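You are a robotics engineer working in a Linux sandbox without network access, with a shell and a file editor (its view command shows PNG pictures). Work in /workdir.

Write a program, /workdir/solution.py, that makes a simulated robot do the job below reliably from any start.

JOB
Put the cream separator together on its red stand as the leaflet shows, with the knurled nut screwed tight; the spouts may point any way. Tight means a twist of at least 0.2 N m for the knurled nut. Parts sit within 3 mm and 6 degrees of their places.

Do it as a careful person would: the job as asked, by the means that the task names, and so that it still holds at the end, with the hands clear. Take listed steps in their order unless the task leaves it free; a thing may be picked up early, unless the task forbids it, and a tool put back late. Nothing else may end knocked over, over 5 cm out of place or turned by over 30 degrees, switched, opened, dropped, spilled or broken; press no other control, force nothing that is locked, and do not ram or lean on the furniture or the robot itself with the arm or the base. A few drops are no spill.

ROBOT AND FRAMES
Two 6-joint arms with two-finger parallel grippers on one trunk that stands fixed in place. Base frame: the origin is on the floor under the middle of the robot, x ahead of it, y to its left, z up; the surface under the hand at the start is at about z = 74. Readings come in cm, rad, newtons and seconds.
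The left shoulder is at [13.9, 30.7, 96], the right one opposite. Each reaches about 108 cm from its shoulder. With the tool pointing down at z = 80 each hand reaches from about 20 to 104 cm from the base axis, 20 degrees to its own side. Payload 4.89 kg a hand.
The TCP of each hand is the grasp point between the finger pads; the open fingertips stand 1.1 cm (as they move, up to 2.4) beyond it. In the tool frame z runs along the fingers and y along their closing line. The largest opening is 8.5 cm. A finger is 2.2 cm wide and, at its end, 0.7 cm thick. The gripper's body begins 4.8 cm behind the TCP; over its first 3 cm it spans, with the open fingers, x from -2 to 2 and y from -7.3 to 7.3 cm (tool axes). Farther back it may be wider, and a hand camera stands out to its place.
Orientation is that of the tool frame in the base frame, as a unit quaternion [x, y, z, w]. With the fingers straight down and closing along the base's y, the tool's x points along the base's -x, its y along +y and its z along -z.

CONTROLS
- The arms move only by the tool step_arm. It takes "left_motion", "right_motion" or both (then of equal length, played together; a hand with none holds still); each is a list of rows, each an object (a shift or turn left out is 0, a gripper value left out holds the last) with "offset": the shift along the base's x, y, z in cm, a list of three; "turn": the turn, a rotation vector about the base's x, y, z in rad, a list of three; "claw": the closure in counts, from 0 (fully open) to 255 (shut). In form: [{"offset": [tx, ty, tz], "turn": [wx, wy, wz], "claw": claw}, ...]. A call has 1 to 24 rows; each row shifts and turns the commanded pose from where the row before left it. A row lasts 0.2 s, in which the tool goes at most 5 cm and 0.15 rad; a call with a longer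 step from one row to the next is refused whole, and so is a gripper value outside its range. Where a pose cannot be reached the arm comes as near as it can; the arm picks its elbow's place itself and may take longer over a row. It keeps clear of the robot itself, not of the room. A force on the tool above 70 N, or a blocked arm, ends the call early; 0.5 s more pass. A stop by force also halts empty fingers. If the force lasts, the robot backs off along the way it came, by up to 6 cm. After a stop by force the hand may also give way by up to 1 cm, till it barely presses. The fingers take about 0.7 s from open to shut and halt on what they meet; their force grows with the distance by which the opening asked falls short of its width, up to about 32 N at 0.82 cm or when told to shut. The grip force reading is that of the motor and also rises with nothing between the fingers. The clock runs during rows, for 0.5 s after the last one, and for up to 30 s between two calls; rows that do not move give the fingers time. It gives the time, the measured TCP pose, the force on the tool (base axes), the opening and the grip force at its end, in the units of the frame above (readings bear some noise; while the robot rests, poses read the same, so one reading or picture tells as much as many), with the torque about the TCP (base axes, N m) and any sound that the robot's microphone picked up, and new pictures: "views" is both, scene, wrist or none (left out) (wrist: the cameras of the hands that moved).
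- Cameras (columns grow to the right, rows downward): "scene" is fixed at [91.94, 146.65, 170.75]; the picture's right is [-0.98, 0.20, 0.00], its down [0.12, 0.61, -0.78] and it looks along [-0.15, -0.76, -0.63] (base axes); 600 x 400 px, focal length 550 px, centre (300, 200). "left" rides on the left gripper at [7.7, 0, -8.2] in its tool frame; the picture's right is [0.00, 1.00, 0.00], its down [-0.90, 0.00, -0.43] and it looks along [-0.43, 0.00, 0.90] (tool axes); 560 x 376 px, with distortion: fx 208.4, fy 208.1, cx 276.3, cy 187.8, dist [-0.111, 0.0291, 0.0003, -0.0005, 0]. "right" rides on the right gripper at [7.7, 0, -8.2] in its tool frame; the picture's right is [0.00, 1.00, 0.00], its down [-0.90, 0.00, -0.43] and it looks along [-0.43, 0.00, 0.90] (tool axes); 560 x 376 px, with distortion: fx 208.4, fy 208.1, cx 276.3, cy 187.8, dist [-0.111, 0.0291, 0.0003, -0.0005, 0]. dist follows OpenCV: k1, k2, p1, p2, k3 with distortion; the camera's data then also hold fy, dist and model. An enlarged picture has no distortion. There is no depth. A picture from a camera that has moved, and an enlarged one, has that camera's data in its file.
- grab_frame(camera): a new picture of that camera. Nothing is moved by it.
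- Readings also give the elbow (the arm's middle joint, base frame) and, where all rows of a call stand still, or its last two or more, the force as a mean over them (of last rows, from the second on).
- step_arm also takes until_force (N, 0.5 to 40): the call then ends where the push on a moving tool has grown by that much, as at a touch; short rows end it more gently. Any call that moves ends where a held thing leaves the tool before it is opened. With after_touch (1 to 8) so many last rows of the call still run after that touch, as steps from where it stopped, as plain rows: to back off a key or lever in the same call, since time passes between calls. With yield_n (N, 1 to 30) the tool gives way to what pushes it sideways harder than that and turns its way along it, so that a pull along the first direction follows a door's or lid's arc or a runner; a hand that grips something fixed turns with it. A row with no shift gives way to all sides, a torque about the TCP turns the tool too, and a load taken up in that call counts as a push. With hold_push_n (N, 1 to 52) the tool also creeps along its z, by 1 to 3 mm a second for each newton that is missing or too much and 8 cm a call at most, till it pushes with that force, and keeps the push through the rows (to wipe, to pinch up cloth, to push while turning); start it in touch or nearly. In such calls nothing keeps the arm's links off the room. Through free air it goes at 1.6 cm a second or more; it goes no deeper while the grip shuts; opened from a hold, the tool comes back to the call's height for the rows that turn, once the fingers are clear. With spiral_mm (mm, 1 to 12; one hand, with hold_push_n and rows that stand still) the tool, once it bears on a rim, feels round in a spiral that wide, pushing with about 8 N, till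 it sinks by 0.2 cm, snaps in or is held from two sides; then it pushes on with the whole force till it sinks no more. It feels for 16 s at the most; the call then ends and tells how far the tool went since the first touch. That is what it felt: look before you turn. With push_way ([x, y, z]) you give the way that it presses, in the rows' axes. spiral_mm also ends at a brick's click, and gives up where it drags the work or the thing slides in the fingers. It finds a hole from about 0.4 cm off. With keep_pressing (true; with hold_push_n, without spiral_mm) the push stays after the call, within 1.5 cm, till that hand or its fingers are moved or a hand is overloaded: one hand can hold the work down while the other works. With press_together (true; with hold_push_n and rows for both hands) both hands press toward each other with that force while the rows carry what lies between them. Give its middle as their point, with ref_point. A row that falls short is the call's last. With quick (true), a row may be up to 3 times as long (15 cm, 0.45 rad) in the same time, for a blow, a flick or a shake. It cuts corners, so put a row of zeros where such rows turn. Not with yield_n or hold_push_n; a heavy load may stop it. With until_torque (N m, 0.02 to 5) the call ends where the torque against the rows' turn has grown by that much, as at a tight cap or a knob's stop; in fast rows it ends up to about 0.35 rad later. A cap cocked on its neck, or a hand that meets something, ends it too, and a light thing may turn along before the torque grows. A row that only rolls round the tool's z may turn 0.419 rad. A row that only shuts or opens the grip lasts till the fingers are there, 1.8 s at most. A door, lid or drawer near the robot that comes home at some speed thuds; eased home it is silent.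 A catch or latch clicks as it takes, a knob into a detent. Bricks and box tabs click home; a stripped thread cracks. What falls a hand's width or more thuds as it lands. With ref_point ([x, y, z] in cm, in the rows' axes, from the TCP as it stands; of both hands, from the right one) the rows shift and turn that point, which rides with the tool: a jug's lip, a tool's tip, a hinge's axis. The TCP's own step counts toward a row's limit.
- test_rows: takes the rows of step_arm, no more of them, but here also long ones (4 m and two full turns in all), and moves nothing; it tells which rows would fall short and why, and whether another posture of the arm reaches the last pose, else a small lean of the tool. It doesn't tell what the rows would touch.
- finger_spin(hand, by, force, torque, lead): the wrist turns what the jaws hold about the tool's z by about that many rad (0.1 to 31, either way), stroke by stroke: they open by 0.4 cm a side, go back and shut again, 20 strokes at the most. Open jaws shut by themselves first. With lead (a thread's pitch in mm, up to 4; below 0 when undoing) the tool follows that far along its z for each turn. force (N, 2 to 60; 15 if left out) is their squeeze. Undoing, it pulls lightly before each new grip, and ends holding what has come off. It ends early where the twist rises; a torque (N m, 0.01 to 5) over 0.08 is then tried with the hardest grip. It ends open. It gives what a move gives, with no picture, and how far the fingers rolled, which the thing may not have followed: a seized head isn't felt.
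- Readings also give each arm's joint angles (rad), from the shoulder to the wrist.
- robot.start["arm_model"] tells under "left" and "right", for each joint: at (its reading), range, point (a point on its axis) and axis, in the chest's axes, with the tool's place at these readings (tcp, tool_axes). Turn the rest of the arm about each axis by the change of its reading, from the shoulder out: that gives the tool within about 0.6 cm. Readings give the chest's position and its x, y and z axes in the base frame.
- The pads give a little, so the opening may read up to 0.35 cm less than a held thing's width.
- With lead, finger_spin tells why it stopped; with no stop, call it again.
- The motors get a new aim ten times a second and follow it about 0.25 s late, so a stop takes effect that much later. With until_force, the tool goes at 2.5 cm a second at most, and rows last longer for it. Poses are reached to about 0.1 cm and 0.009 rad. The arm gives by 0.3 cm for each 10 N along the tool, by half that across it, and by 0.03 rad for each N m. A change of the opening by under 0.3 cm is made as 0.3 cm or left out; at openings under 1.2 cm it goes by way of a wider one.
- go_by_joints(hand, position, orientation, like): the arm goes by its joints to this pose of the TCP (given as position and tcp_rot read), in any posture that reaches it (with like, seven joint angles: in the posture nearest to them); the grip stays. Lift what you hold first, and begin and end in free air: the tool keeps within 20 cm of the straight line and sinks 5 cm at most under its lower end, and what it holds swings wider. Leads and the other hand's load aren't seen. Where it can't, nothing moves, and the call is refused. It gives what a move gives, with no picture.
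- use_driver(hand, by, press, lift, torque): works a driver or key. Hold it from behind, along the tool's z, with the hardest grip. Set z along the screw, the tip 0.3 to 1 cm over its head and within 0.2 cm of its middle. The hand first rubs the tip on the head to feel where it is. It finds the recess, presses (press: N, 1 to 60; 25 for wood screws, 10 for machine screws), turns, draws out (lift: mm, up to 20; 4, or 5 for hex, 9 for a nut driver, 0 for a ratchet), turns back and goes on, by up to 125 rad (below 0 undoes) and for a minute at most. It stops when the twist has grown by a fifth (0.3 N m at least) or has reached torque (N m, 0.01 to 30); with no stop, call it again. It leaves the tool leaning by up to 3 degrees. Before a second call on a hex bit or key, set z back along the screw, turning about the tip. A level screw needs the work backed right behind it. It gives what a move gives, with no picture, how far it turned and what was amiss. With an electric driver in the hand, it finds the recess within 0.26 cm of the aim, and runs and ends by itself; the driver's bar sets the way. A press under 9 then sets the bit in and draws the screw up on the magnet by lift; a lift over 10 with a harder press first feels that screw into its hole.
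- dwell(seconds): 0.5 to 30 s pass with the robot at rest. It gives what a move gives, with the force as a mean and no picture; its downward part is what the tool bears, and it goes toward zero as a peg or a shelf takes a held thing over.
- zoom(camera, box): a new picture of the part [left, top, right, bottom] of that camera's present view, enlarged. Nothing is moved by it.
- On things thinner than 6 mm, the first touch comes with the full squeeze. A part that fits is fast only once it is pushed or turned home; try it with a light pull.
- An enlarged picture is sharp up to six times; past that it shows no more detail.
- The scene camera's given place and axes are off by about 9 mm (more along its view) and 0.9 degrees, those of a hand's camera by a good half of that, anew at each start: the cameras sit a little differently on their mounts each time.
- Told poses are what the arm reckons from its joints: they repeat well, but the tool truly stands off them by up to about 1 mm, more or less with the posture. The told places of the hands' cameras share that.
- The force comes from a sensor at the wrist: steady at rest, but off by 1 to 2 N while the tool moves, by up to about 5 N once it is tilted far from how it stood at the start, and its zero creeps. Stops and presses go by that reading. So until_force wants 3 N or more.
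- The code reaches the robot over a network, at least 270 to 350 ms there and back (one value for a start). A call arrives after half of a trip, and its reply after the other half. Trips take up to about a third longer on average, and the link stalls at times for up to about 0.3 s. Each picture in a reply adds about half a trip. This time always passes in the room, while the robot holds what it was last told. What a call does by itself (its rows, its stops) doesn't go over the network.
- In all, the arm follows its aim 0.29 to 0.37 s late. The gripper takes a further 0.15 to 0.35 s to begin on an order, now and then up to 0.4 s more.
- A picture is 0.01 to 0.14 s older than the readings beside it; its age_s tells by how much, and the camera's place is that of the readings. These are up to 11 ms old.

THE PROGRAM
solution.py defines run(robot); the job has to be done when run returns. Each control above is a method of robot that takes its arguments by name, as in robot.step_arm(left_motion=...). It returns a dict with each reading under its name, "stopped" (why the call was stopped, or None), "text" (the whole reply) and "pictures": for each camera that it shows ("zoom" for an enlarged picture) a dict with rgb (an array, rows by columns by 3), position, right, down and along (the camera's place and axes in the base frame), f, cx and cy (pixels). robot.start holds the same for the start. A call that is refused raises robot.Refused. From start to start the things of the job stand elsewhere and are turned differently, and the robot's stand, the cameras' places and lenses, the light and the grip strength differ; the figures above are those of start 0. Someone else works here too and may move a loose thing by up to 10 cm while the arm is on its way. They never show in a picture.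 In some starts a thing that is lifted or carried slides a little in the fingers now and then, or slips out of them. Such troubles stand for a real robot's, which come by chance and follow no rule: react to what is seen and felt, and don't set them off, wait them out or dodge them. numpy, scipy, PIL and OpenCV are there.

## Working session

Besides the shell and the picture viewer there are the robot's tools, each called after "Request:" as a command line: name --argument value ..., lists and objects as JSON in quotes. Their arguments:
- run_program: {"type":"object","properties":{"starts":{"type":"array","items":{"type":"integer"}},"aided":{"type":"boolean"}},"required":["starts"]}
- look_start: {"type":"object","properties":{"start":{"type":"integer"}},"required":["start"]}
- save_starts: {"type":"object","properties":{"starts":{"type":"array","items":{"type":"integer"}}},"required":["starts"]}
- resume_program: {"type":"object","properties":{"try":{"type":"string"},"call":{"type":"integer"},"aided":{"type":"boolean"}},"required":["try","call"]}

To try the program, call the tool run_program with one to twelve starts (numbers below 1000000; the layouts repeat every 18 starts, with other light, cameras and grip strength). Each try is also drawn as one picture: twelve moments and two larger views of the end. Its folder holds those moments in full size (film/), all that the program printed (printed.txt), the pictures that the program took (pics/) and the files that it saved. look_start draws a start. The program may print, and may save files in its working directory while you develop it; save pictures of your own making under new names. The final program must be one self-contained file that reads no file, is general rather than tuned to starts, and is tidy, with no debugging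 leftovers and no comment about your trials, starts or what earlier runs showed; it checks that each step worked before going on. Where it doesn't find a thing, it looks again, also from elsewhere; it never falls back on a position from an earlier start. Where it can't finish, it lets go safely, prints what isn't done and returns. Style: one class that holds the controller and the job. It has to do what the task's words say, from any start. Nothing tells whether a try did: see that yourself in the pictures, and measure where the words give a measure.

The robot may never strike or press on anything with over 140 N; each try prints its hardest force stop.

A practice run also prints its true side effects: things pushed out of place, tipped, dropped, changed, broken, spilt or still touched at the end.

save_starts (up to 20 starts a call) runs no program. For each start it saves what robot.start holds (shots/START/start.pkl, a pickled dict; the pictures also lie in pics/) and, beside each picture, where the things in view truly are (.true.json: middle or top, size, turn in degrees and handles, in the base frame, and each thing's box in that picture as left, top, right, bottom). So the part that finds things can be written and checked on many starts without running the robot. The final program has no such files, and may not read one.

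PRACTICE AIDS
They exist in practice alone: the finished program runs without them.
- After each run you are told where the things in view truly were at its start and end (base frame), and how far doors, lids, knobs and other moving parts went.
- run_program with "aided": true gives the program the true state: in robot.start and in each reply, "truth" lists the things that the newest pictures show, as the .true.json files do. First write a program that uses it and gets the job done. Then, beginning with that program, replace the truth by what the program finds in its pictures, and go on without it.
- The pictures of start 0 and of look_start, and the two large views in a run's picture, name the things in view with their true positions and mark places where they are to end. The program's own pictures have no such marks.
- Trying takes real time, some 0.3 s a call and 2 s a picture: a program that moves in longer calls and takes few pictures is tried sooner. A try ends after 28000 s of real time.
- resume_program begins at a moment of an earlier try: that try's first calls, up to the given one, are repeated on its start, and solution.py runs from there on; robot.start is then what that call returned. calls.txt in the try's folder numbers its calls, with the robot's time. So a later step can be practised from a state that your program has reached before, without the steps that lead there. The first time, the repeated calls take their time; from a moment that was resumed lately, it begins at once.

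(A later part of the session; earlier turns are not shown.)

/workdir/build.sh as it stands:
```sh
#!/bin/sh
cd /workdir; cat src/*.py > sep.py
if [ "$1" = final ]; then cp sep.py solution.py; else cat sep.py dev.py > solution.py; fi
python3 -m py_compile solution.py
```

```bash
cd /workdir; cat ed.py; ls runs
```

```text
def sub(p,*pairs):
    s=open(p).read()
    for a,b in zip(pairs[::2],pairs[1::2]):
        assert s.count(a)==1,(p,a,s.count(a))
        s=s.replace(a,b)
    open(p,'w').write(s)
def block(p,start,end,new):
    s=open(p).read(); i=s.index(start); j=s.index(end,i) if end else len(s); open(p,'w').write(s[:i]+new+s[j:])
002_start1
003_start4
004_start0
005_start0
006_start0
007_start0
008_start0
009_start0
009_start13
009_start15
009_start2
009_start3
009_start7
010_start0
010_start1
010_start5
010_start8
011_start0
011_start1
011_start10
011_start11
011_start12
011_start13
011_start3
011_start4
011_start5
011_start7
011_start8
011_start9
012_start0
012_start10
012_start11
012_start3
012_start4
012_start7
012_start8
012_start9
013_start18
013_start20
013_start21
013_start22
013_start23
013_start24
013_start25
013_start27
013_start32
013_start33
013_start34
013_start35
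```

```bash
cd /workdir; cat > plan.py <<'EOF'
RESUME = None
SLACKS = {}
LOW = ['bowl bottom', 'rubber ring', 'skimming disc', 'skimming disc', 'skimming disc', 'necked disc', 'bowl hood', 'knurled nut']
TOP = ['skim milk spout', 'cream spout', 'float chamber', 'float', 'milk tank', 'tap plug']
def tweak(which, d):
    d.go_on = True; d.no_tighten = True
    low = {0: 0, 1: 1, 2: 2, 5: 3, 6: 4, 8: 5, 3: 2}
    top = {9: 0, 10: 2, 11: 4, 12: 1, 13: 3}
    if which in low:
        r = low[which]; d.only = list(LOW)
        d.drops = {'bowl bottom': [r // 2] if r % 2 else [None], 'rubber ring': [r], 'skimming disc': [r, None, (r + 3) % 7, None, (r + 5) % 8],
                   'necked disc': [r], 'bowl hood': [(r + 2) % 5], 'knurled nut': [r + 1]}
    elif which in top:
        r = top[which]; d.only = list(TOP)
        d.drops = {'skim milk spout': [r], 'cream spout': [(r + 1) % 5], 'float chamber': [(r + 2) % 5], 'float': [r + 1], 'milk tank': [r], 'tap plug': [r]}
EOF
./build.sh
```

```text
(no output)
```

Request:
run_program --starts '[0,1,2,5,6,8,3,9,10,11,12,13]' --aided true

```text
start 0: the program ran to its end; ended at 736 s after 385 calls; force stops 0; side effects: none; picture: runs/014_start0/film.png
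truly, at the start (base frame, cm): bowl bottom middle [57.4, 40.1, 78.6], turned -145.0 degrees; rubber ring middle [61.5, 5.4, 76.1], turned -134.0 degrees; skimming disc middle [42.2, 26.6, 77.5], turned -135.0 degrees; skimming disc middle [36.2, 20.6, 77.5], turned -135.0 degrees; skimming disc middle [30.2, 14.5, 77.5], turned -135.0 degrees; skimming disc middle [48.2, 20.7, 77.5], turned -135.0 degrees; skimming disc middle [42.2, 14.6, 77.5], turned -135.0 degrees; necked disc middle [36.3, 8.6, 78.2], turned -135.0 degrees; bowl hood middle [62.9, 21.2, 77.6], turned -120.0 degrees; skim milk spout middle [108.9, 44.1, 77.5], turned -140.0 degrees; cream spout middle [85.5, 40.4, 75.6], turned 42.0 degrees; float chamber middle [77.0, 56.8, 76.3], turned -142.0 degrees; float middle [66.0, 44.8, 75.4], turned -146.0 degrees; milk tank middle [90.5, 67.5, 77.9], turned -135.0 degrees; tap plug middle [49.9, 0.2, 79.5], turned -109.0 degrees; knurled nut middle [59.0, -7.2, 74.6], turned -169.0 degrees
truly, at the end (base frame, cm): bowl bottom middle [69.6, 32.9, 87.1], turned -146.0 degrees; rubber ring middle [62.0, 5.3, 76.1], turned -138.0 degrees; skimming disc middle [36.2, 20.6, 77.5], turned -135.0 degrees; skimming disc middle [30.2, 14.5, 77.5], turned -135.0 degrees; bowl hood middle [69.6, 33.0, 86.5], turned -123.0 degrees; skim milk spout middle [108.9, 44.1, 77.5], turned -140.0 degrees; cream spout middle [85.5, 40.4, 75.6], turned 42.0 degrees; float chamber middle [77.0, 56.8, 76.3], turned -142.0 degrees; float middle [66.0, 44.8, 75.4], turned -146.0 degrees; milk tank middle [90.5, 67.5, 77.9], turned -135.0 degrees; tap plug middle [49.9, 0.2, 79.5], turned -109.0 degrees; knurled nut middle [69.6, 32.9, 91.9], turned -171.0 degrees
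Trying again: the rubber ring slipped from the fingers
Trying again: the fingers met something over the rubber ring
Trying again: the fingers met something over the rubber ring
Trying again: the fingers met something over the rubber ring
Trying again: the fingers met something over the rubber ring
Trying again: the fingers met something over the rubber ring
Trying again: the fingers met something over the rubber ring
Trying again: the skimming disc slipped from the fingers
Trying again: the skimming disc slipped from the fingers
Trying again: the skimming disc slipped from the fingers
Trying again: the necked disc slipped from the fingers
Trying again: the bowl hood slipped from the fingers
Trying again: the knurled nut slipped from the fingers
The separator is put together.

start 1: the program ran to its end; ended at 487 s after 244 calls; force stops 0; side effects: sep hood on the floor; picture: runs/014_start1/film.png
truly, at the start (base frame, cm): bowl bottom middle [54.4, 38.6, 78.6], turned -129.0 degrees; rubber ring middle [62.0, 2.9, 76.1], turned -128.0 degrees; skimming disc middle [41.3, 22.7, 77.5], turned -127.0 degrees; skimming disc middle [36.1, 15.9, 77.5], turned -127.0 degrees; skimming disc middle [31.0, 9.1, 77.5], turned -127.0 degrees; skimming disc middle [48.0, 17.5, 77.5], turned -127.0 degrees; skimming disc middle [42.9, 10.8, 77.5], turned -127.0 degrees; necked disc middle [37.7, 4.0, 78.2], turned -127.0 degrees; bowl hood middle [59.3, 27.3, 77.6], turned -137.0 degrees; skim milk spout middle [109.8, 44.3, 77.5], turned -156.0 degrees; cream spout middle [87.6, 45.2, 75.6], turned 45.0 degrees; float chamber middle [74.0, 53.7, 76.3], turned -120.0 degrees; float middle [65.7, 43.9, 75.4], turned -132.0 degrees; milk tank middle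 [91.7, 67.3, 77.9], turned -135.0 degrees; tap plug middle [54.5, -3.7, 79.5], turned -99.0 degrees; knurled nut middle [63.7, -13.8, 74.6], turned -97.0 degrees
truly, at the end (base frame, cm): bowl bottom middle [69.6, 32.8, 87.1], turned -121.0 degrees; rubber ring middle [69.6, 32.8, 83.0], turned -124.0 degrees; skimming disc middle [36.1, 15.9, 77.5], turned -127.0 degrees; skimming disc middle [31.0, 9.1, 77.5], turned -127.0 degrees; skimming disc middle [47.8, 18.6, 77.8], turned -148.0 degrees; necked disc middle [69.6, 32.8, 86.7], turned -125.0 degrees; skim milk spout middle [109.8, 44.3, 77.5], turned -156.0 degrees; cream spout middle [87.6, 45.2, 75.6], turned 45.0 degrees; float chamber middle [74.0, 53.7, 76.3], turned -120.0 degrees; milk tank middle [91.7, 67.3, 77.9], turned -135.0 degrees; tap plug middle [54.5, -3.7, 79.5], turned -99.0 degrees; knurled nut middle [69.6, 32.8, 91.9], turned -108.0 degrees
Trying again: the bowl bottom slipped from the fingers
Trying again: the rubber ring slipped from the fingers
Trying again: the skimming disc slipped from the fingers
Trying again: the skimming disc slipped from the fingers
Trying again: the skimming disc slipped from the fingers
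Trying again: the skimming disc is not where it was
Trying again: the skimming disc is out of reach
Trying again: the skimming disc is out of reach
Trying again: the skimming disc is out of reach
Trying again: the skimming disc is out of reach
Trying again: the skimming disc is out of reach
Trying again: the necked disc slipped from the fingers
Trying again: the bowl hood slipped from the fingers
Trying again: the bowl hood slipped from the fingers
Trying again: the knurled nut slipped from the fingers
The separator is put together.

start 2: the program ran to its end; ended at 789 s after 382 calls; force stops 0; side effects: none; picture: runs/014_start2/film.png
truly, at the start (base frame, cm): bowl bottom middle [52.1, 33.4, 78.6], turned -113.0 degrees; rubber ring middle [62.0, 1.5, 76.1], turned -138.0 degrees; skimming disc middle [40.8, 23.2, 77.5], turned -138.0 degrees; skimming disc middle [34.5, 17.5, 77.5], turned -138.0 degrees; skimming disc middle [28.1, 11.9, 77.5], turned -138.0 degrees; skimming disc middle [46.5, 16.8, 77.5], turned -138.0 degrees; skimming disc middle [40.1, 11.2, 77.5], turned -138.0 degrees; necked disc middle [33.8, 5.5, 78.2], turned -138.0 degrees; bowl hood middle [59.4, 25.1, 77.6], turned -136.0 degrees; skim milk spout middle [110.3, 41.8, 77.5], turned -116.0 degrees; cream spout middle [88.1, 42.0, 75.6], turned 45.0 degrees; float chamber middle [77.0, 54.1, 76.3], turned -142.0 degrees; float middle [67.2, 46.2, 75.4], turned -131.0 degrees; milk tank middle [91.2, 67.5, 77.9], turned -136.0 degrees; tap plug middle [48.8, 5.0, 79.5], turned -166.0 degrees; knurled nut middle [54.7, -11.9, 74.6], turned -166.0 degrees
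truly, at the end (base frame, cm): bowl bottom middle [69.6, 32.9, 87.1], turned -112.0 degrees; rubber ring middle [62.2, 0.6, 76.1], turned -140.0 degrees; skimming disc middle [34.5, 17.5, 77.5], turned -138.0 degrees; skimming disc middle [28.1, 11.9, 77.5], turned -138.0 degrees; skimming disc middle [48.3, 17.4, 77.9], turned -130.0 degrees; bowl hood middle [69.7, 32.8, 86.5], turned -143.0 degrees; skim milk spout middle [110.3, 41.8, 77.5], turned -116.0 degrees; cream spout middle [88.1, 42.0, 75.6], turned 45.0 degrees; float chamber middle [77.0, 54.1, 76.3], turned -142.0 degrees; float middle [67.2, 46.2, 75.4], turned -131.0 degrees; milk tank middle [91.2, 67.5, 77.9], turned -136.0 degrees; tap plug middle [48.8, 5.0, 79.5], turned -166.0 degrees; knurled nut middle [69.6, 32.9, 91.9], turned -137.0 degrees
s met something over the rubber ring
Trying again: the fingers met something over the rubber ring
Trying again: the fingers met something over the rubber ring
Trying again: the fingers met something over the rubber ring
Trying again: the fingers met something over the rubber ring
Trying again: the fingers met something over the rubber ring
Trying again: the skimming disc slipped from the fingers
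Trying again: the skimming disc slipped from the fingers
Trying again: the skimming disc slipped from the fingers
Trying again: the skimming disc is not where it was
Trying again: the skimming disc is out of reach
Trying again: the skimming disc is out of reach
Trying again: the skimming disc is out of reach
Trying again: the skimming disc is out of reach
Trying again: the skimming disc is out of reach
Trying again: the necked disc slipped from the fingers
Trying again: the bowl hood slipped from the fingers
Trying again: the knurled nut slipped from the fingers
The separator is put together.

start 5: the program ran to its end; ended at 823 s after 516 calls; force stops 0; side effects: none; picture: runs/014_start5/film.png
truly, at the start (base frame, cm): bowl bottom middle [52.8, 32.1, 78.6], turned -108.0 degrees; rubber ring middle [60.4, 2.0, 76.1], turned -130.0 degrees; skimming disc middle [41.7, 21.2, 77.5], turned -131.0 degrees; skimming disc middle [36.1, 14.8, 77.5], turned -131.0 degrees; skimming disc middle [30.6, 8.3, 77.5], turned -131.0 degrees; skimming disc middle [48.1, 15.7, 77.5], turned -131.0 degrees; skimming disc middle [42.6, 9.2, 77.5], turned -131.0 degrees; necked disc middle [37.0, 2.8, 78.2], turned -131.0 degrees; bowl hood middle [64.0, 22.3, 77.6], turned -141.0 degrees; skim milk spout middle [106.4, 53.1, 77.5], turned -136.0 degrees; cream spout middle [84.7, 40.0, 75.6], turned 49.0 degrees; float chamber middle [77.2, 55.5, 76.3], turned -139.0 degrees; float middle [57.5, 42.8, 75.4], turned -118.0 degrees; milk tank middle [92.3, 66.1, 77.9], turned -133.0 degrees; tap plug middle [50.3, -3.6, 79.5], turned -104.0 degrees; knurled nut middle [61.5, -14.5, 74.6], turned -141.0 degrees
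truly, at the end (base frame, cm): bowl bottom middle [69.7, 32.9, 87.1], turned -98.0 degrees; rubber ring middle [69.6, 32.9, 83.0], turned -118.0 degrees; skimming disc middle [62.3, 37.0, 75.0], turned 57.0 degrees; skimming disc middle [36.1, 14.8, 77.5], turned -131.0 degrees; skimming disc middle [30.6, 8.3, 77.5], turned -131.0 degrees; bowl hood middle [69.6, 33.0, 86.8], turned -143.0 degrees; skim milk spout middle [106.4, 53.1, 77.5], turned -136.0 degrees; cream spout middle [84.7, 40.0, 75.6], turned 49.0 degrees; float chamber middle [73.0, 55.4, 76.3], turned -134.0 degrees; float middle [57.5, 42.8, 75.4], turned -118.0 degrees; milk tank middle [92.3, 66.1, 77.9], turned -133.0 degrees; tap plug middle [50.3, -3.6, 79.5], turned -104.0 degrees; knurled nut middle [69.7, 32.8, 91.0], turned 163.0 degrees
Trying again: the bowl bottom slipped from the fingers
Trying again: the rubber ring slipped from the fingers
Trying again: the skimming disc slipped from the fingers
Trying again: the skimming disc slipped from the fingers
Trying again: the skimming disc does not go down onto its seat
Trying again: the skimming disc does not go down onto its seat
Trying again: the skimming disc does not go down onto its seat
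Trying again: the skimming disc does not go down onto its seat
Trying again: the skimming disc does not go down onto its seat
Trying again: the skimming disc does not go down onto its seat
Trying again: the skimming disc slipped from the fingers
Trying again: the necked disc slipped from the fingers
Trying again: the bowl hood slipped from the fingers
Trying again: the knurled nut slipped from the fingers
The separator is put together.

start 6: the program ran to its end; ended at 546 s after 265 calls; force stops 0; side effects: none; picture: runs/014_start6/film.png
truly, at the start (base frame, cm): bowl bottom middle [51.1, 33.6, 78.6], turned -164.0 degrees; rubber ring middle [66.1, 2.9, 76.1], turned -109.0 degrees; skimming disc middle [42.3, 21.5, 77.5], turned -135.0 degrees; skimming disc middle [36.3, 15.5, 77.5], turned -135.0 degrees; skimming disc middle [30.3, 9.4, 77.5], turned -135.0 degrees; skimming disc middle [48.3, 15.5, 77.5], turned -135.0 degrees; skimming disc middle [42.3, 9.5, 77.5], turned -135.0 degrees; necked disc middle [36.4, 3.4, 78.2], turned -135.0 degrees; bowl hood middle [60.5, 20.3, 77.6], turned -132.0 degrees; skim milk spout middle [108.4, 52.0, 77.5], turned -135.0 degrees; cream spout middle [83.1, 42.2, 75.6], turned 50.0 degrees; float chamber middle [76.4, 57.3, 76.3], turned -147.0 degrees; float middle [63.8, 42.3, 75.4], turned -149.0 degrees; milk tank middle [93.7, 65.4, 77.9], turned -139.0 degrees; tap plug middle [52.8, 0.3, 79.5], turned -148.0 degrees; knurled nut middle [44.9, -9.7, 74.6], turned -99.0 degrees
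truly, at the end (base frame, cm): bowl bottom middle [69.6, 32.9, 87.1], turned -164.0 degrees; rubber ring middle [67.1, -0.9, 75.2], turned -127.0 degrees; skimming disc middle [36.3, 15.5, 77.5], turned -135.0 degrees; skimming disc middle [30.3, 9.4, 77.5], turned -135.0 degrees; skimming disc middle [41.3, 9.8, 77.9], turned -121.0 degrees; necked disc middle [36.7, 3.8, 78.5], turned -92.0 degrees; bowl hood middle [69.6, 33.0, 86.5], turned -138.0 degrees; skim milk spout middle [108.4, 52.0, 77.5], turned -135.0 degrees; cream spout middle [83.1, 42.2, 75.6], turned 50.0 degrees; float chamber middle [76.4, 57.3, 76.3], turned -147.0 degrees; float middle [63.8, 42.3, 75.4], turned -149.0 degrees; milk tank middle [93.7, 65.4, 77.9], turned -139.0 degrees; tap plug middle [52.8, 0.3, 79.5], turned -148.0 degrees; knurled nut middle [69.6, 32.9, 91.9], turned -87.0 degrees
er ring is out of reach
Trying again: the rubber ring is out of reach
Trying again: the skimming disc slipped from the fingers
Trying again: the skimming disc slipped from the fingers
Trying again: the skimming disc slipped from the fingers
Trying again: the skimming disc is out of reach
Trying again: the skimming disc is out of reach
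Trying again: the skimming disc is out of reach
Trying again: the skimming disc is out of reach
Trying again: the skimming disc is out of reach
Trying again: the skimming disc is out of reach
Trying again: the necked disc slipped from the fingers
Trying again: the necked disc is out of reach
Trying again: the necked disc is out of reach
Trying again: the necked disc is out of reach
Trying again: the necked disc is out of reach
Trying again: the necked disc is out of reach
Trying again: the necked disc is out of reach
Trying again: the bowl hood slipped from the fingers
Trying again: the knurled nut slipped from the fingers
The separator is put together.

start 8: the program ran to its end; ended at 691 s after 354 calls; force stops 1, the hardest at 70 N; side effects: sep hood on the floor; picture: runs/014_start8/film.png
truly, at the start (base frame, cm): bowl bottom middle [50.4, 30.8, 78.6], turned -118.0 degrees; rubber ring middle [59.0, 5.6, 76.1], turned -122.0 degrees; skimming disc middle [44.0, 21.2, 77.5], turned -135.0 degrees; skimming disc middle [37.9, 15.3, 77.5], turned -135.0 degrees; skimming disc middle [31.8, 9.3, 77.5], turned -135.0 degrees; skimming disc middle [49.9, 15.2, 77.5], turned -135.0 degrees; skimming disc middle [43.9, 9.2, 77.5], turned -135.0 degrees; necked disc middle [37.8, 3.3, 78.2], turned -135.0 degrees; bowl hood middle [61.7, 22.2, 77.6], turned -124.0 degrees; skim milk spout middle [111.0, 48.1, 77.5], turned -135.0 degrees; cream spout middle [87.6, 45.2, 75.6], turned 45.0 degrees; float chamber middle [75.1, 52.9, 76.3], turned -126.0 degrees; float middle [65.8, 41.9, 75.4], turned -118.0 degrees; milk tank middle [93.3, 65.1, 77.9], turned -138.0 degrees; tap plug middle [49.8, 0.4, 79.5], turned -121.0 degrees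; knurled nut middle [61.6, -13.6, 74.6], turned -99.0 degrees
truly, at the end (base frame, cm): bowl bottom middle [69.7, 32.9, 87.1], turned -122.0 degrees; rubber ring middle [69.7, 33.0, 83.0], turned -127.0 degrees; skimming disc middle [69.7, 33.0, 85.0], turned -170.0 degrees; skimming disc middle [37.9, 15.3, 77.5], turned -135.0 degrees; skimming disc middle [31.8, 9.3, 77.5], turned -135.0 degrees; skimming disc middle [65.1, 8.6, 75.5], turned 127.0 degrees; skimming disc middle [69.7, 33.0, 85.4], turned -144.0 degrees; necked disc middle [69.7, 33.0, 86.7], turned -154.0 degrees; bowl hood middle [-3.5, 48.4, 3.1], turned 130.0 degrees; skim milk spout middle [111.0, 48.1, 77.5], turned -135.0 degrees; cream spout middle [87.6, 45.2, 75.6], turned 45.0 degrees; float chamber middle [75.1, 52.9, 76.3], turned -126.0 degrees; float middle [65.8, 41.9, 75.4], turned -118.0 degrees; milk tank middle [93.3, 65.1, 77.9], turned -138.0 degrees; tap plug middle [49.8, 0.4, 79.5], turned -121.0 degrees; knurled nut middle [69.6, 32.9, 89.1], turned 32.0 degrees
e skimming disc slipped from the fingers
Trying again: the fingers did not close on the skimming disc
Trying again: the skimming disc slipped from the fingers
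Trying again: the skimming disc is out of reach
Trying again: the skimming disc is out of reach
Trying again: the skimming disc is out of reach
Trying again: the skimming disc is out of reach
Trying again: the skimming disc slipped from the fingers
Trying again: the skimming disc slipped from the fingers
Trying again: the necked disc slipped from the fingers
Trying again: the necked disc is not where it was
Trying again: the necked disc is out of reach
Trying again: the necked disc is out of reach
Trying again: the necked disc is out of reach
Trying again: the necked disc is out of reach
Trying again: the bowl hood slipped from the fingers
Trying again: the bowl hood slipped from the fingers
Trying again: the bowl hood slipped from the fingers
Trying again: the knurled nut slipped from the fingers
The separator is put together.

start 3: the program ran to its end; ended at 734 s after 382 calls; force stops 0; side effects: none; picture: runs/014_start3/film.png
truly, at the start (base frame, cm): bowl bottom middle [60.6, -14.4, 78.6], turned -174.0 degrees; rubber ring middle [46.9, -34.3, 76.1], turned 175.0 degrees; skimming disc middle [48.5, -14.4, 77.5], turned 174.0 degrees; skimming disc middle [40.1, -13.5, 77.5], turned 174.0 degrees; skimming disc middle [31.6, -12.7, 77.5], turned 174.0 degrees; skimming disc middle [47.7, -22.8, 77.5], turned 174.0 degrees; skimming disc middle [39.3, -22.0, 77.5], turned 174.0 degrees; necked disc middle [30.8, -21.2, 78.2], turned 174.0 degrees; bowl hood middle [59.8, -34.0, 77.6], turned -157.0 degrees; skim milk spout middle [109.6, -50.7, 77.5], turned 176.0 degrees; cream spout middle [91.8, -32.7, 75.6], turned 7.0 degrees; float chamber middle [93.4, -14.8, 76.3], turned -174.0 degrees; float middle [77.4, -16.2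, 75.4], turned -147.0 degrees; milk tank middle [111.6, -21.3, 77.9], turned 176.0 degrees; tap plug middle [33.9, -40.8, 79.5], turned -158.0 degrees; knurled nut middle [39.8, -51.5, 74.6], turned 150.0 degrees
truly, at the end (base frame, cm): bowl bottom middle [72.5, -26.0, 87.1], turned -173.0 degrees; rubber ring middle [72.5, -26.0, 83.0], turned -120.0 degrees; skimming disc middle [72.4, -25.9, 85.4], turned 157.0 degrees; skimming disc middle [40.1, -13.6, 77.5], turned 174.0 degrees; skimming disc middle [31.6, -12.8, 77.5], turned 174.0 degrees; skimming disc middle [72.4, -25.9, 85.0], turned -172.0 degrees; skimming disc middle [47.6, -22.8, 77.5], turned 165.0 degrees; necked disc middle [72.4, -25.9, 86.7], turned 171.0 degrees; bowl hood middle [72.4, -25.9, 86.8], turned -148.0 degrees; skim milk spout middle [109.6, -50.7, 77.5], turned 176.0 degrees; cream spout middle [91.8, -32.7, 75.6], turned 7.0 degrees; float chamber middle [93.4, -14.8, 76.3], turned -174.0 degrees; float middle [77.5, -16.2, 75.4], turned -147.0 degrees; milk tank middle [111.6, -21.3, 77.9], turned 176.0 degrees; tap plug middle [33.9, -40.8, 79.5], turned -158.0 degrees; knurled nut middle [72.5, -26.0, 91.9], turned 166.0 degrees
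Trying again: the rubber ring slipped from the fingers
Trying again: the skimming disc slipped from the fingers
Trying again: the skimming disc slipped from the fingers
Trying again: the skimming disc is not where it was
Trying again: the skimming disc is not where it was
Trying again: the skimming disc does not go down onto its seat
Trying again: the skimming disc does not go down onto its seat
Trying again: the skimming disc slipped from the fingers
Trying again: the fingers met something over the skimming disc
Trying again: the fingers met something over the skimming disc
Trying again: the fingers met something over the skimming disc
Trying again: the fingers met something over the skimming disc
Trying again: the fingers met something over the skimming disc
Trying again: the necked disc slipped from the fingers
Trying again: the bowl hood slipped from the fingers
Trying again: the knurled nut slipped from the fingers
The separator is put together.

start 9: the program ran to its end; ended at 229 s after 122 calls; force stops 0; side effects: sep chamber on the floor; picture: runs/014_start9/film.png
truly, at the start (base frame, cm): bowl bottom middle [53.8, 35.5, 78.6], turned -150.0 degrees; rubber ring middle [56.3, 5.5, 76.1], turned -132.0 degrees; skimming disc middle [41.3, 23.8, 77.5], turned -124.0 degrees; skimming disc middle [36.5, 16.8, 77.5], turned -124.0 degrees; skimming disc middle [31.7, 9.8, 77.5], turned -124.0 degrees; skimming disc middle [48.3, 19.0, 77.5], turned -124.0 degrees; skimming disc middle [43.5, 12.0, 77.5], turned -124.0 degrees; necked disc middle [38.7, 5.0, 78.2], turned -124.0 degrees; bowl hood middle [64.4, 21.4, 77.6], turned -156.0 degrees; skim milk spout middle [110.2, 41.7, 77.5], turned -104.0 degrees; cream spout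 middle [85.1, 46.6, 75.6], turned 46.0 degrees; float chamber middle [72.2, 54.1, 76.3], turned -132.0 degrees; float middle [62.8, 42.4, 75.4], turned -111.0 degrees; milk tank middle [91.4, 67.2, 77.9], turned -131.0 degrees; tap plug middle [49.0, -3.2, 79.5], turned -155.0 degrees; knurled nut middle [52.7, -15.1, 74.6], turned -169.0 degrees
truly, at the end (base frame, cm): bowl bottom middle [53.8, 35.5, 78.6], turned -150.0 degrees; rubber ring middle [56.3, 5.5, 76.1], turned -132.0 degrees; skimming disc middle [31.7, 9.8, 77.5], turned -124.0 degrees; skimming disc middle [48.3, 19.0, 77.5], turned -124.0 degrees; skimming disc middle [43.5, 12.0, 77.5], turned -124.0 degrees; necked disc middle [38.7, 5.0, 78.2], turned -124.0 degrees; bowl hood middle [64.4, 21.4, 77.6], turned -156.0 degrees; skim milk spout middle [68.0, 30.5, 85.6], turned -125.0 degrees; float middle [62.8, 42.4, 75.4], turned -111.0 degrees; milk tank middle [91.4, 67.2, 77.9], turned -131.0 degrees; tap plug middle [49.0, -3.2, 79.5], turned -155.0 degrees; knurled nut middle [52.7, -15.1, 74.6], turned -169.0 degrees; separator leaflet middle [86.1, 18.7, 87.3], turned -133.0 degrees
Trying again: the skim milk spout slipped from the fingers
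Trying again: the cream spout slipped from the fingers
Trying again: the float chamber slipped from the fingers

start 10: the program ran to its end; ended at 454 s after 230 calls; force stops 0; side effects: sep float on the floor; picture: runs/014_start10/film.png
truly, at the start (base frame, cm): bowl bottom middle [54.1, 32.6, 78.6], turned -137.0 degrees; rubber ring middle [61.2, 8.1, 76.1], turned -141.0 degrees; skimming disc middle [42.7, 23.2, 77.5], turned -131.0 degrees; skimming disc middle [37.2, 16.8, 77.5], turned -131.0 degrees; skimming disc middle [31.7, 10.4, 77.5], turned -131.0 degrees; skimming disc middle [49.2, 17.7, 77.5], turned -131.0 degrees; skimming disc middle [43.6, 11.3, 77.5], turned -131.0 degrees; necked disc middle [38.1, 4.8, 78.2], turned -131.0 degrees; bowl hood middle [60.3, 22.3, 77.6], turned -133.0 degrees; skim milk spout middle [110.7, 47.2, 77.5], turned -123.0 degrees; cream spout middle [85.1, 43.6, 75.6], turned 50.0 degrees; float chamber middle [74.3, 53.2, 76.3], turned -132.0 degrees; float middle [64.0, 43.7, 75.4], turned -126.0 degrees; milk tank middle [97.6, 61.0, 77.9], turned -130.0 degrees; tap plug middle [53.2, -1.5, 79.5], turned -171.0 degrees; knurled nut middle [63.9, -6.3, 74.6], turned -109.0 degrees
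truly, at the end (base frame, cm): bowl bottom middle [54.1, 32.6, 78.6], turned -137.0 degrees; rubber ring middle [61.2, 8.1, 76.1], turned -141.0 degrees; skimming disc middle [31.7, 10.4, 77.5], turned -131.0 degrees; skimming disc middle [49.2, 17.7, 77.5], turned -131.0 degrees; skimming disc middle [43.6, 11.3, 77.5], turned -131.0 degrees; necked disc middle [38.1, 4.8, 78.2], turned -131.0 degrees; bowl hood middle [60.3, 22.3, 77.6], turned -133.0 degrees; skim milk spout middle [66.8, 32.1, 85.6], turned -165.0 degrees; cream spout middle [71.8, 34.0, 90.1], turned 27.0 degrees; float middle [17.6, 23.7, 1.5], turned 69.0 degrees; milk tank middle [69.4, 33.0, 99.0], turned -126.0 degrees; tap plug middle [69.4, 33.0, 101.1], turned 171.0 degrees; knurled nut middle [63.9, -6.3, 74.6], turned -109.0 degrees
Trying again: the skim milk spout slipped from the fingers
Trying again: the cream spout slipped from the fingers
Trying again: the fingers met something over the float chamber
Trying again: the float chamber is not where it was
Trying again: the float chamber slipped from the fingers
Trying again: the float slipped from the fingers
Trying again: the milk tank slipped from the fingers
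Trying again: the tap plug slipped from the fingers
The separator is put together.

start 11: the program ran to its end; ended at 376 s after 190 calls; force stops 0; side effects: sep float on the floor; picture: runs/014_start11/film.png
truly, at the start (base frame, cm): bowl bottom middle [53.8, 33.5, 78.6], turned -121.0 degrees; rubber ring middle [61.0, 3.6, 76.1], turned -156.0 degrees; skimming disc middle [45.1, 23.1, 77.5], turned -132.0 degrees; skimming disc middle [39.4, 16.8, 77.5], turned -132.0 degrees; skimming disc middle [33.7, 10.4, 77.5], turned -132.0 degrees; skimming disc middle [51.4, 17.4, 77.5], turned -132.0 degrees; skimming disc middle [45.7, 11.1, 77.5], turned -132.0 degrees; necked disc middle [40.0, 4.7, 78.2], turned -132.0 degrees; bowl hood middle [62.5, 22.5, 77.6], turned -111.0 degrees; skim milk spout middle [107.1, 44.5, 77.5], turned -139.0 degrees; cream spout middle [87.6, 45.2, 75.6], turned 45.0 degrees; float chamber middle [73.9, 53.9, 76.3], turned -123.0 degrees; float middle [63.8, 43.6, 75.4], turned -116.0 degrees; milk tank middle [93.3, 64.4, 77.9], turned -135.0 degrees; tap plug middle [50.8, -5.8, 79.5], turned -173.0 degrees; knurled nut middle [42.6, -9.0, 74.6], turned -139.0 degrees
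truly, at the end (base frame, cm): bowl bottom middle [53.8, 33.5, 78.6], turned -121.0 degrees; rubber ring middle [61.0, 3.6, 76.1], turned -156.0 degrees; skimming disc middle [45.1, 23.1, 77.5], turned -132.0 degrees; skimming disc middle [39.4, 16.8, 77.5], turned -132.0 degrees; skimming disc middle [33.7, 10.4, 77.5], turned -132.0 degrees; skimming disc middle [51.4, 17.4, 77.5], turned -132.0 degrees; skimming disc middle [45.7, 11.1, 77.5], turned -132.0 degrees; necked disc middle [40.0, 4.7, 78.2], turned -132.0 degrees; bowl hood middle [62.5, 22.5, 77.6], turned -111.0 degrees; skim milk spout middle [67.8, 30.7, 85.6], turned -131.0 degrees; cream spout middle [71.7, 34.2, 90.1], turned 33.0 degrees; float chamber middle [69.6, 32.8, 93.4], turned -154.0 degrees; milk tank middle [69.6, 32.8, 99.0], turned -137.0 degrees; tap plug middle [45.3, -9.2, 74.8], turned 35.0 degrees; knurled nut middle [42.6, -9.0, 74.6], turned -139.0 degrees
Trying again: the skim milk spout slipped from the fingers
Trying again: the cream spout slipped from the fingers
Trying again: the float chamber slipped from the fingers
Trying again: the float slipped from the fingers
Trying again: the milk tank slipped from the fingers
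Trying again: the tap plug slipped from the fingers
Trying again: the tap plug is out of reach
Trying again: the tap plug is out of reach
Trying again: the tap plug is out of reach
Trying again: the tap plug is out of reach
Trying again: the tap plug is out of reach
Trying again: the tap plug is out of reach
The separator is put together.

start 12: the program ran to its end; ended at 456 s after 236 calls; force stops 0; side effects: none; picture: runs/014_start12/film.png
truly, at the start (base frame, cm): bowl bottom middle [53.6, 36.7, 78.6], turned -155.0 degrees; rubber ring middle [59.9, 4.0, 76.1], turned -146.0 degrees; skimming disc middle [44.7, 23.4, 77.5], turned -139.0 degrees; skimming disc middle [38.2, 17.9, 77.5], turned -139.0 degrees; skimming disc middle [31.8, 12.3, 77.5], turned -139.0 degrees; skimming disc middle [50.2, 17.0, 77.5], turned -139.0 degrees; skimming disc middle [43.8, 11.4, 77.5], turned -139.0 degrees; necked disc middle [37.4, 5.9, 78.2], turned -139.0 degrees; bowl hood middle [65.5, 20.5, 77.6], turned -155.0 degrees; skim milk spout middle [110.3, 47.4, 77.5], turned -138.0 degrees; cream spout middle [86.6, 43.1, 75.6], turned 48.0 degrees; float chamber middle [75.2, 53.5, 76.3], turned -152.0 degrees; float middle [68.2, 43.2, 75.4], turned -126.0 degrees; milk tank middle [91.4, 67.9, 77.9], turned -131.0 degrees; tap plug middle [50.7, -0.1, 79.5], turned -132.0 degrees; knurled nut middle [44.0, -8.0, 74.6], turned -142.0 degrees
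truly, at the end (base frame, cm): bowl bottom middle [53.6, 36.7, 78.6], turned -155.0 degrees; rubber ring middle [60.2, 3.6, 78.1], turned -161.0 degrees; skimming disc middle [44.7, 23.4, 77.5], turned -139.0 degrees; skimming disc middle [38.2, 17.9, 77.5], turned -139.0 degrees; skimming disc middle [31.8, 12.3, 77.5], turned -139.0 degrees; skimming disc middle [50.2, 17.0, 77.5], turned -139.0 degrees; skimming disc middle [43.8, 11.4, 77.5], turned -139.0 degrees; necked disc middle [37.4, 5.9, 78.2], turned -139.0 degrees; bowl hood middle [60.2, 28.0, 77.6], turned -137.0 degrees; skim milk spout middle [65.9, 25.9, 80.0], turned -156.0 degrees; cream spout middle [69.6, 19.6, 81.0], turned -7.0 degrees; float chamber middle [66.6, 16.1, 79.6], turned 172.0 degrees; milk tank middle [66.6, 9.3, 81.7], turned -104.0 degrees; tap plug middle [66.9, 7.4, 82.2], turned -43.0 degrees; knurled nut middle [44.0, -8.0, 74.6], turned -142.0 degrees
Trying again: the skim milk spout slipped from the fingers
Trying again: the cream spout slipped from the fingers
Trying again: the float chamber is not where it was
Trying again: the float chamber slipped from the fingers
Trying again: the float slipped from the fingers
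Trying again: the milk tank slipped from the fingers
Trying again: the tap plug slipped from the fingers
The separator is put together.

start 13: the program ran to its end; ended at 386 s after 197 calls; force stops 0; side effects: none; picture: runs/014_start13/film.png
truly, at the start (base frame, cm): bowl bottom middle [54.4, 33.2, 78.6], turned -117.0 degrees; rubber ring middle [58.8, 5.8, 76.1], turned -138.0 degrees; skimming disc middle [42.1, 20.9, 77.5], turned -134.0 degrees; skimming disc middle [36.1, 14.8, 77.5], turned -134.0 degrees; skimming disc middle [30.2, 8.7, 77.5], turned -134.0 degrees; skimming disc middle [48.2, 15.0, 77.5], turned -134.0 degrees; skimming disc middle [42.2, 8.9, 77.5], turned -134.0 degrees; necked disc middle [36.3, 2.8, 78.2], turned -134.0 degrees; bowl hood middle [65.1, 17.0, 77.6], turned -117.0 degrees; skim milk spout middle [111.2, 41.9, 77.5], turned -109.0 degrees; cream spout middle [86.0, 41.4, 75.6], turned 52.0 degrees; float chamber middle [76.8, 53.4, 76.3], turned -138.0 degrees; float middle [66.3, 45.4, 75.4], turned -162.0 degrees; milk tank middle [90.8, 67.6, 77.9], turned -131.0 degrees; tap plug middle [45.8, -1.9, 79.5], turned -139.0 degrees; knurled nut middle [64.1, -10.5, 74.6], turned -159.0 degrees
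truly, at the end (base frame, cm): bowl bottom middle [54.4, 33.2, 78.6], turned -117.0 degrees; rubber ring middle [58.8, 5.8, 76.1], turned -138.0 degrees; skimming disc middle [42.1, 20.9, 77.5], turned -134.0 degrees; skimming disc middle [36.1, 14.8, 77.5], turned -134.0 degrees; skimming disc middle [30.2, 8.7, 77.5], turned -134.0 degrees; skimming disc middle [48.2, 15.0, 77.5], turned -134.0 degrees; skimming disc middle [42.2, 8.9, 77.5], turned -134.0 degrees; necked disc middle [36.3, 2.8, 78.2], turned -134.0 degrees; bowl hood middle [65.1, 17.0, 77.6], turned -117.0 degrees; skim milk spout middle [67.4, 31.0, 85.6], turned -139.0 degrees; cream spout middle [71.1, 34.8, 90.1], turned 50.0 degrees; float chamber middle [69.5, 33.0, 93.4], turned -76.0 degrees; milk tank middle [69.6, 33.1, 99.0], turned -139.0 degrees; tap plug middle [69.6, 33.1, 101.1], turned -123.0 degrees; knurled nut middle [64.1, -10.5, 74.6], turned -159.0 degrees
Trying again: the skim milk spout slipped from the fingers
Trying again: the cream spout slipped from the fingers
Trying again: the float chamber slipped from the fingers
Trying again: the float slipped from the fingers
Trying again: the milk tank slipped from the fingers
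Trying again: the tap plug slipped from the fingers
The separator is put together.
```

```bash
cd /workdir; for n in 0 1 2 5 6 8 3; do echo "== $n"; grep -E "DROP|FALLEN|GIVEUP|Traceback|Error" runs/014_start$n/log.txt | cut -c1-230; done
```

```text
== 0
 45    89 DROP rubber ring 0 [63.54  2.36 95.87]
 80   147 GIVEUP the rubber ring could not be fitted
 89   165 DROP skimming disc 0 [48.32 20.73 98.21]
114   215 DROP skimming disc 3 [ 47.73  27.99 101.52]
139   266 DROP skimming disc 5 [ 53.28  22.   101.67]
166   319 DROP necked disc 0 [ 36.26   8.63 101.64]
259   494 GIVEUP the necked disc could not be fitted
268   512 DROP bowl hood 2 [ 56.57  22.14 105.88]
358   686 GIVEUP the bowl hood could not be fitted
367   703 DROP knurled nut 1 [57.82 -5.99 96.81]
== 1
 33    59 DROP bowl bottom 0 [54.34 38.61 98.55]
 58   102 DROP rubber ring 1 [59.65  5.91 99.12]
 84   160 DROP skimming disc 1 [ 47.95  17.61 101.6 ]
109   210 DROP skimming disc 4 [ 49.7   25.71 101.71]
134   262 DROP skimming disc 6 [ 53.98  20.03 101.72]
150   290 FALLEN skimming disc [104.52  50.23  74.02] (array([113.79,  48.75,  78.3 ]), 'low 76.76 tilt 135') best q 0.71 19 s TRUE [69.7 32.9] [83.9, 86.0] tilt 0 yaw -131.0
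150   290 GIVEUP the skimming disc could not be fitted
159   330 DROP necked disc 1 [ 37.56   4.04 105.01]
193   394 DROP bowl hood 3 [ 59.19  26.06 108.5 ]
202   402 FALLEN bowl hood [59.23 26.5  74.02] None best q 0.36 14 s TRUE [86.5  8.7] [0.0, 7.2] tilt 0 yaw 72.0
217   435 GIVEUP the bowl hood is nowhere to be seen
226   455 DROP knurled nut 2 [59.2  -9.57 99.84]
== 2
 46    89 DROP rubber ring 2 [ 63.65  -1.69 102.34]
 81   150 GIVEUP the rubber ring could not be fitted
 90   170 DROP skimming disc 2 [ 48.76  18.47 101.6 ]
114   223 DROP skimming disc 5 [ 52.34  27.11 101.67]
139   278 DROP skimming disc 7 [ 54.88  22.12 101.71]
153   296 FALLEN skimming disc [97.21 44.99 74.01] (array([90.44, 38.86, 76.56]), 'low 73.87 tilt 102') best q 0.71 20 s TRUE [69.6 32.8] [83.9, 86.0] tilt 0 yaw -159.0
153   296 GIVEUP the skimming disc could not be fitted
162   338 DROP necked disc 2 [ 36.27   7.64 104.78]
253   525 GIVEUP the necked disc could not be fitted
262   544 DROP bowl hood 4 [ 61.97  27.1  108.55]
356   738 GIVEUP the bowl hood could not be fitted
365   756 DROP knurled nut 3 [ 54.71 -11.76 102.91]
== 5
 33    63 DROP bowl bottom 1 [ 52.94  32.06 101.39]
 57   107 DROP rubber ring 3 [ 59.29   8.07 102.35]
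 87   170 DROP skimming disc 3 [ 52.53  19.12 101.52]
112   222 DROP skimming disc 6 [ 55.8   26.95 101.65]
408   603 GIVEUP the skimming disc could not be fitted
418   626 DROP skimming disc 0 [42.66  9.2  98.3 ]
443   680 DROP necked disc 3 [ 41.76   7.02 104.88]
470   732 DROP bowl hood 0 [59.28 25.91 89.99]
496   786 DROP knurled nut 4 [ 57.57  -6.37 102.84]
== 6
 46    88 DROP rubber ring 4 [ 69.49   5.13 102.27]
 49    92 GIVEUP the rubber ring could not be fitted
 58   112 DROP skimming disc 4 [ 54.79  20.86 101.61]
 83   163 DROP skimming disc 0 [42.42 21.58 98.39]
108   215 DROP skimming disc 1 [ 42.42   9.5  101.53]
117   224 FALLEN skimming disc [42.44  9.54 74.01] (array([42.51,  9.37, 76.31]), 'low 74.77 tilt 136') best q 0.84 17 s TRUE [41.3  9.8] [74.8, 80.9] tilt 41 yaw -121.0
117   224 GIVEUP the skimming disc could not be fitted
126   261 DROP necked disc 4 [ 43.6   9.8 104.9]
135   270 FALLEN necked disc [40.06  6.64 74.01] (array([35.75,  2.7 , 76.5 ]), 'low 74.36 tilt 147') best q 0.82 22 s TRUE [36.7  3.8] [74.4, 82.7] tilt 48 yaw -92.0
135   270 GIVEUP the necked disc could not be fitted
144   309 DROP bowl hood 1 [ 60.6   20.42 102.38]
237   492 GIVEUP the bowl hood could not be fitted
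246   511 DROP knurled nut 5 [ 48.14  -4.28 102.87]
== 8
 33    60 DROP bowl bottom 2 [ 53.72  31.1  101.32]
 58   108 DROP rubber ring 5 [ 59.71  16.45 102.2 ]
 83   167 DROP skimming disc 5 [ 59.83  24.03 101.56]
107   213 GIVEUP the skimming disc could not be fitted
116   233 DROP skimming disc 1 [ 43.95  21.23 101.63]
141   285 DROP skimming disc 2 [ 46.06  11.18 101.55]
166   337 DROP necked disc 5 [ 47.11  11.68 104.79]
198   393 FALLEN necked disc [69.43 32.96 74.  ] (array([70.66, 30.95, 79.56]), 'low 77.45 tilt 156') best q 0.72 21 s TRUE [69.6 32.9] [84.9, 88.5] tilt 0 yaw -154.0
198   393 GIVEUP the necked disc could not be fitted
216   446 DROP bowl hood 2 [ 61.43  24.07 105.38]
235   471 FALLEN bowl hood [61.23 24.03 74.  ] None best q 0.37 12 s TRUE [-3.5 48.4] [-2.6, 8.9] tilt 120 yaw 130.0
250   504 GIVEUP the bowl hood is nowhere to be seen
259   526 DROP knurled nut 6 [ 58.56   1.22 102.8 ]
352   687 GIVEUP the knurled nut could not be fitted
== 3
 46    86 DROP rubber ring 2 [ 47.08 -30.74 102.39]
 71   137 DROP skimming disc 2 [ 50.88 -23.42 101.51]
 96   188 DROP skimming disc 5 [ 60.6  -20.4  101.61]
110   205 FALLEN skimming disc [102.39 -33.33  74.  ] None best q 0.63 20 s TRUE [ 72.5 -26.1] [83.9, 86.0] tilt 0 yaw -170.0
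124   244 FALLEN skimming disc [102.39 -33.33  74.  ] None best q 0.64 20 s TRUE [ 72.5 -26.1] [83.9, 86.0] tilt 0 yaw -170.0
252   458 DROP skimming disc 7 [ 59.31 -24.57 101.71]
295   554 GIVEUP the skimming disc could not be fitted
304   572 DROP necked disc 2 [ 33.82 -21.65 104.96]
313   582 FALLEN necked disc [ 32.33 -21.49  74.  ] (array([ 31.37, -21.62,  78.31]), 'low 74.94 tilt 49') best q 0.81 18 s TRUE [ 31.3 -21.5] [74.9, 82.2] tilt 47 yaw 172.0
337   651 DROP bowl hood 4 [ 53.19 -31.53 103.03]
364   702 DROP knurled nut 3 [ 39.78 -51.64 102.89]
```

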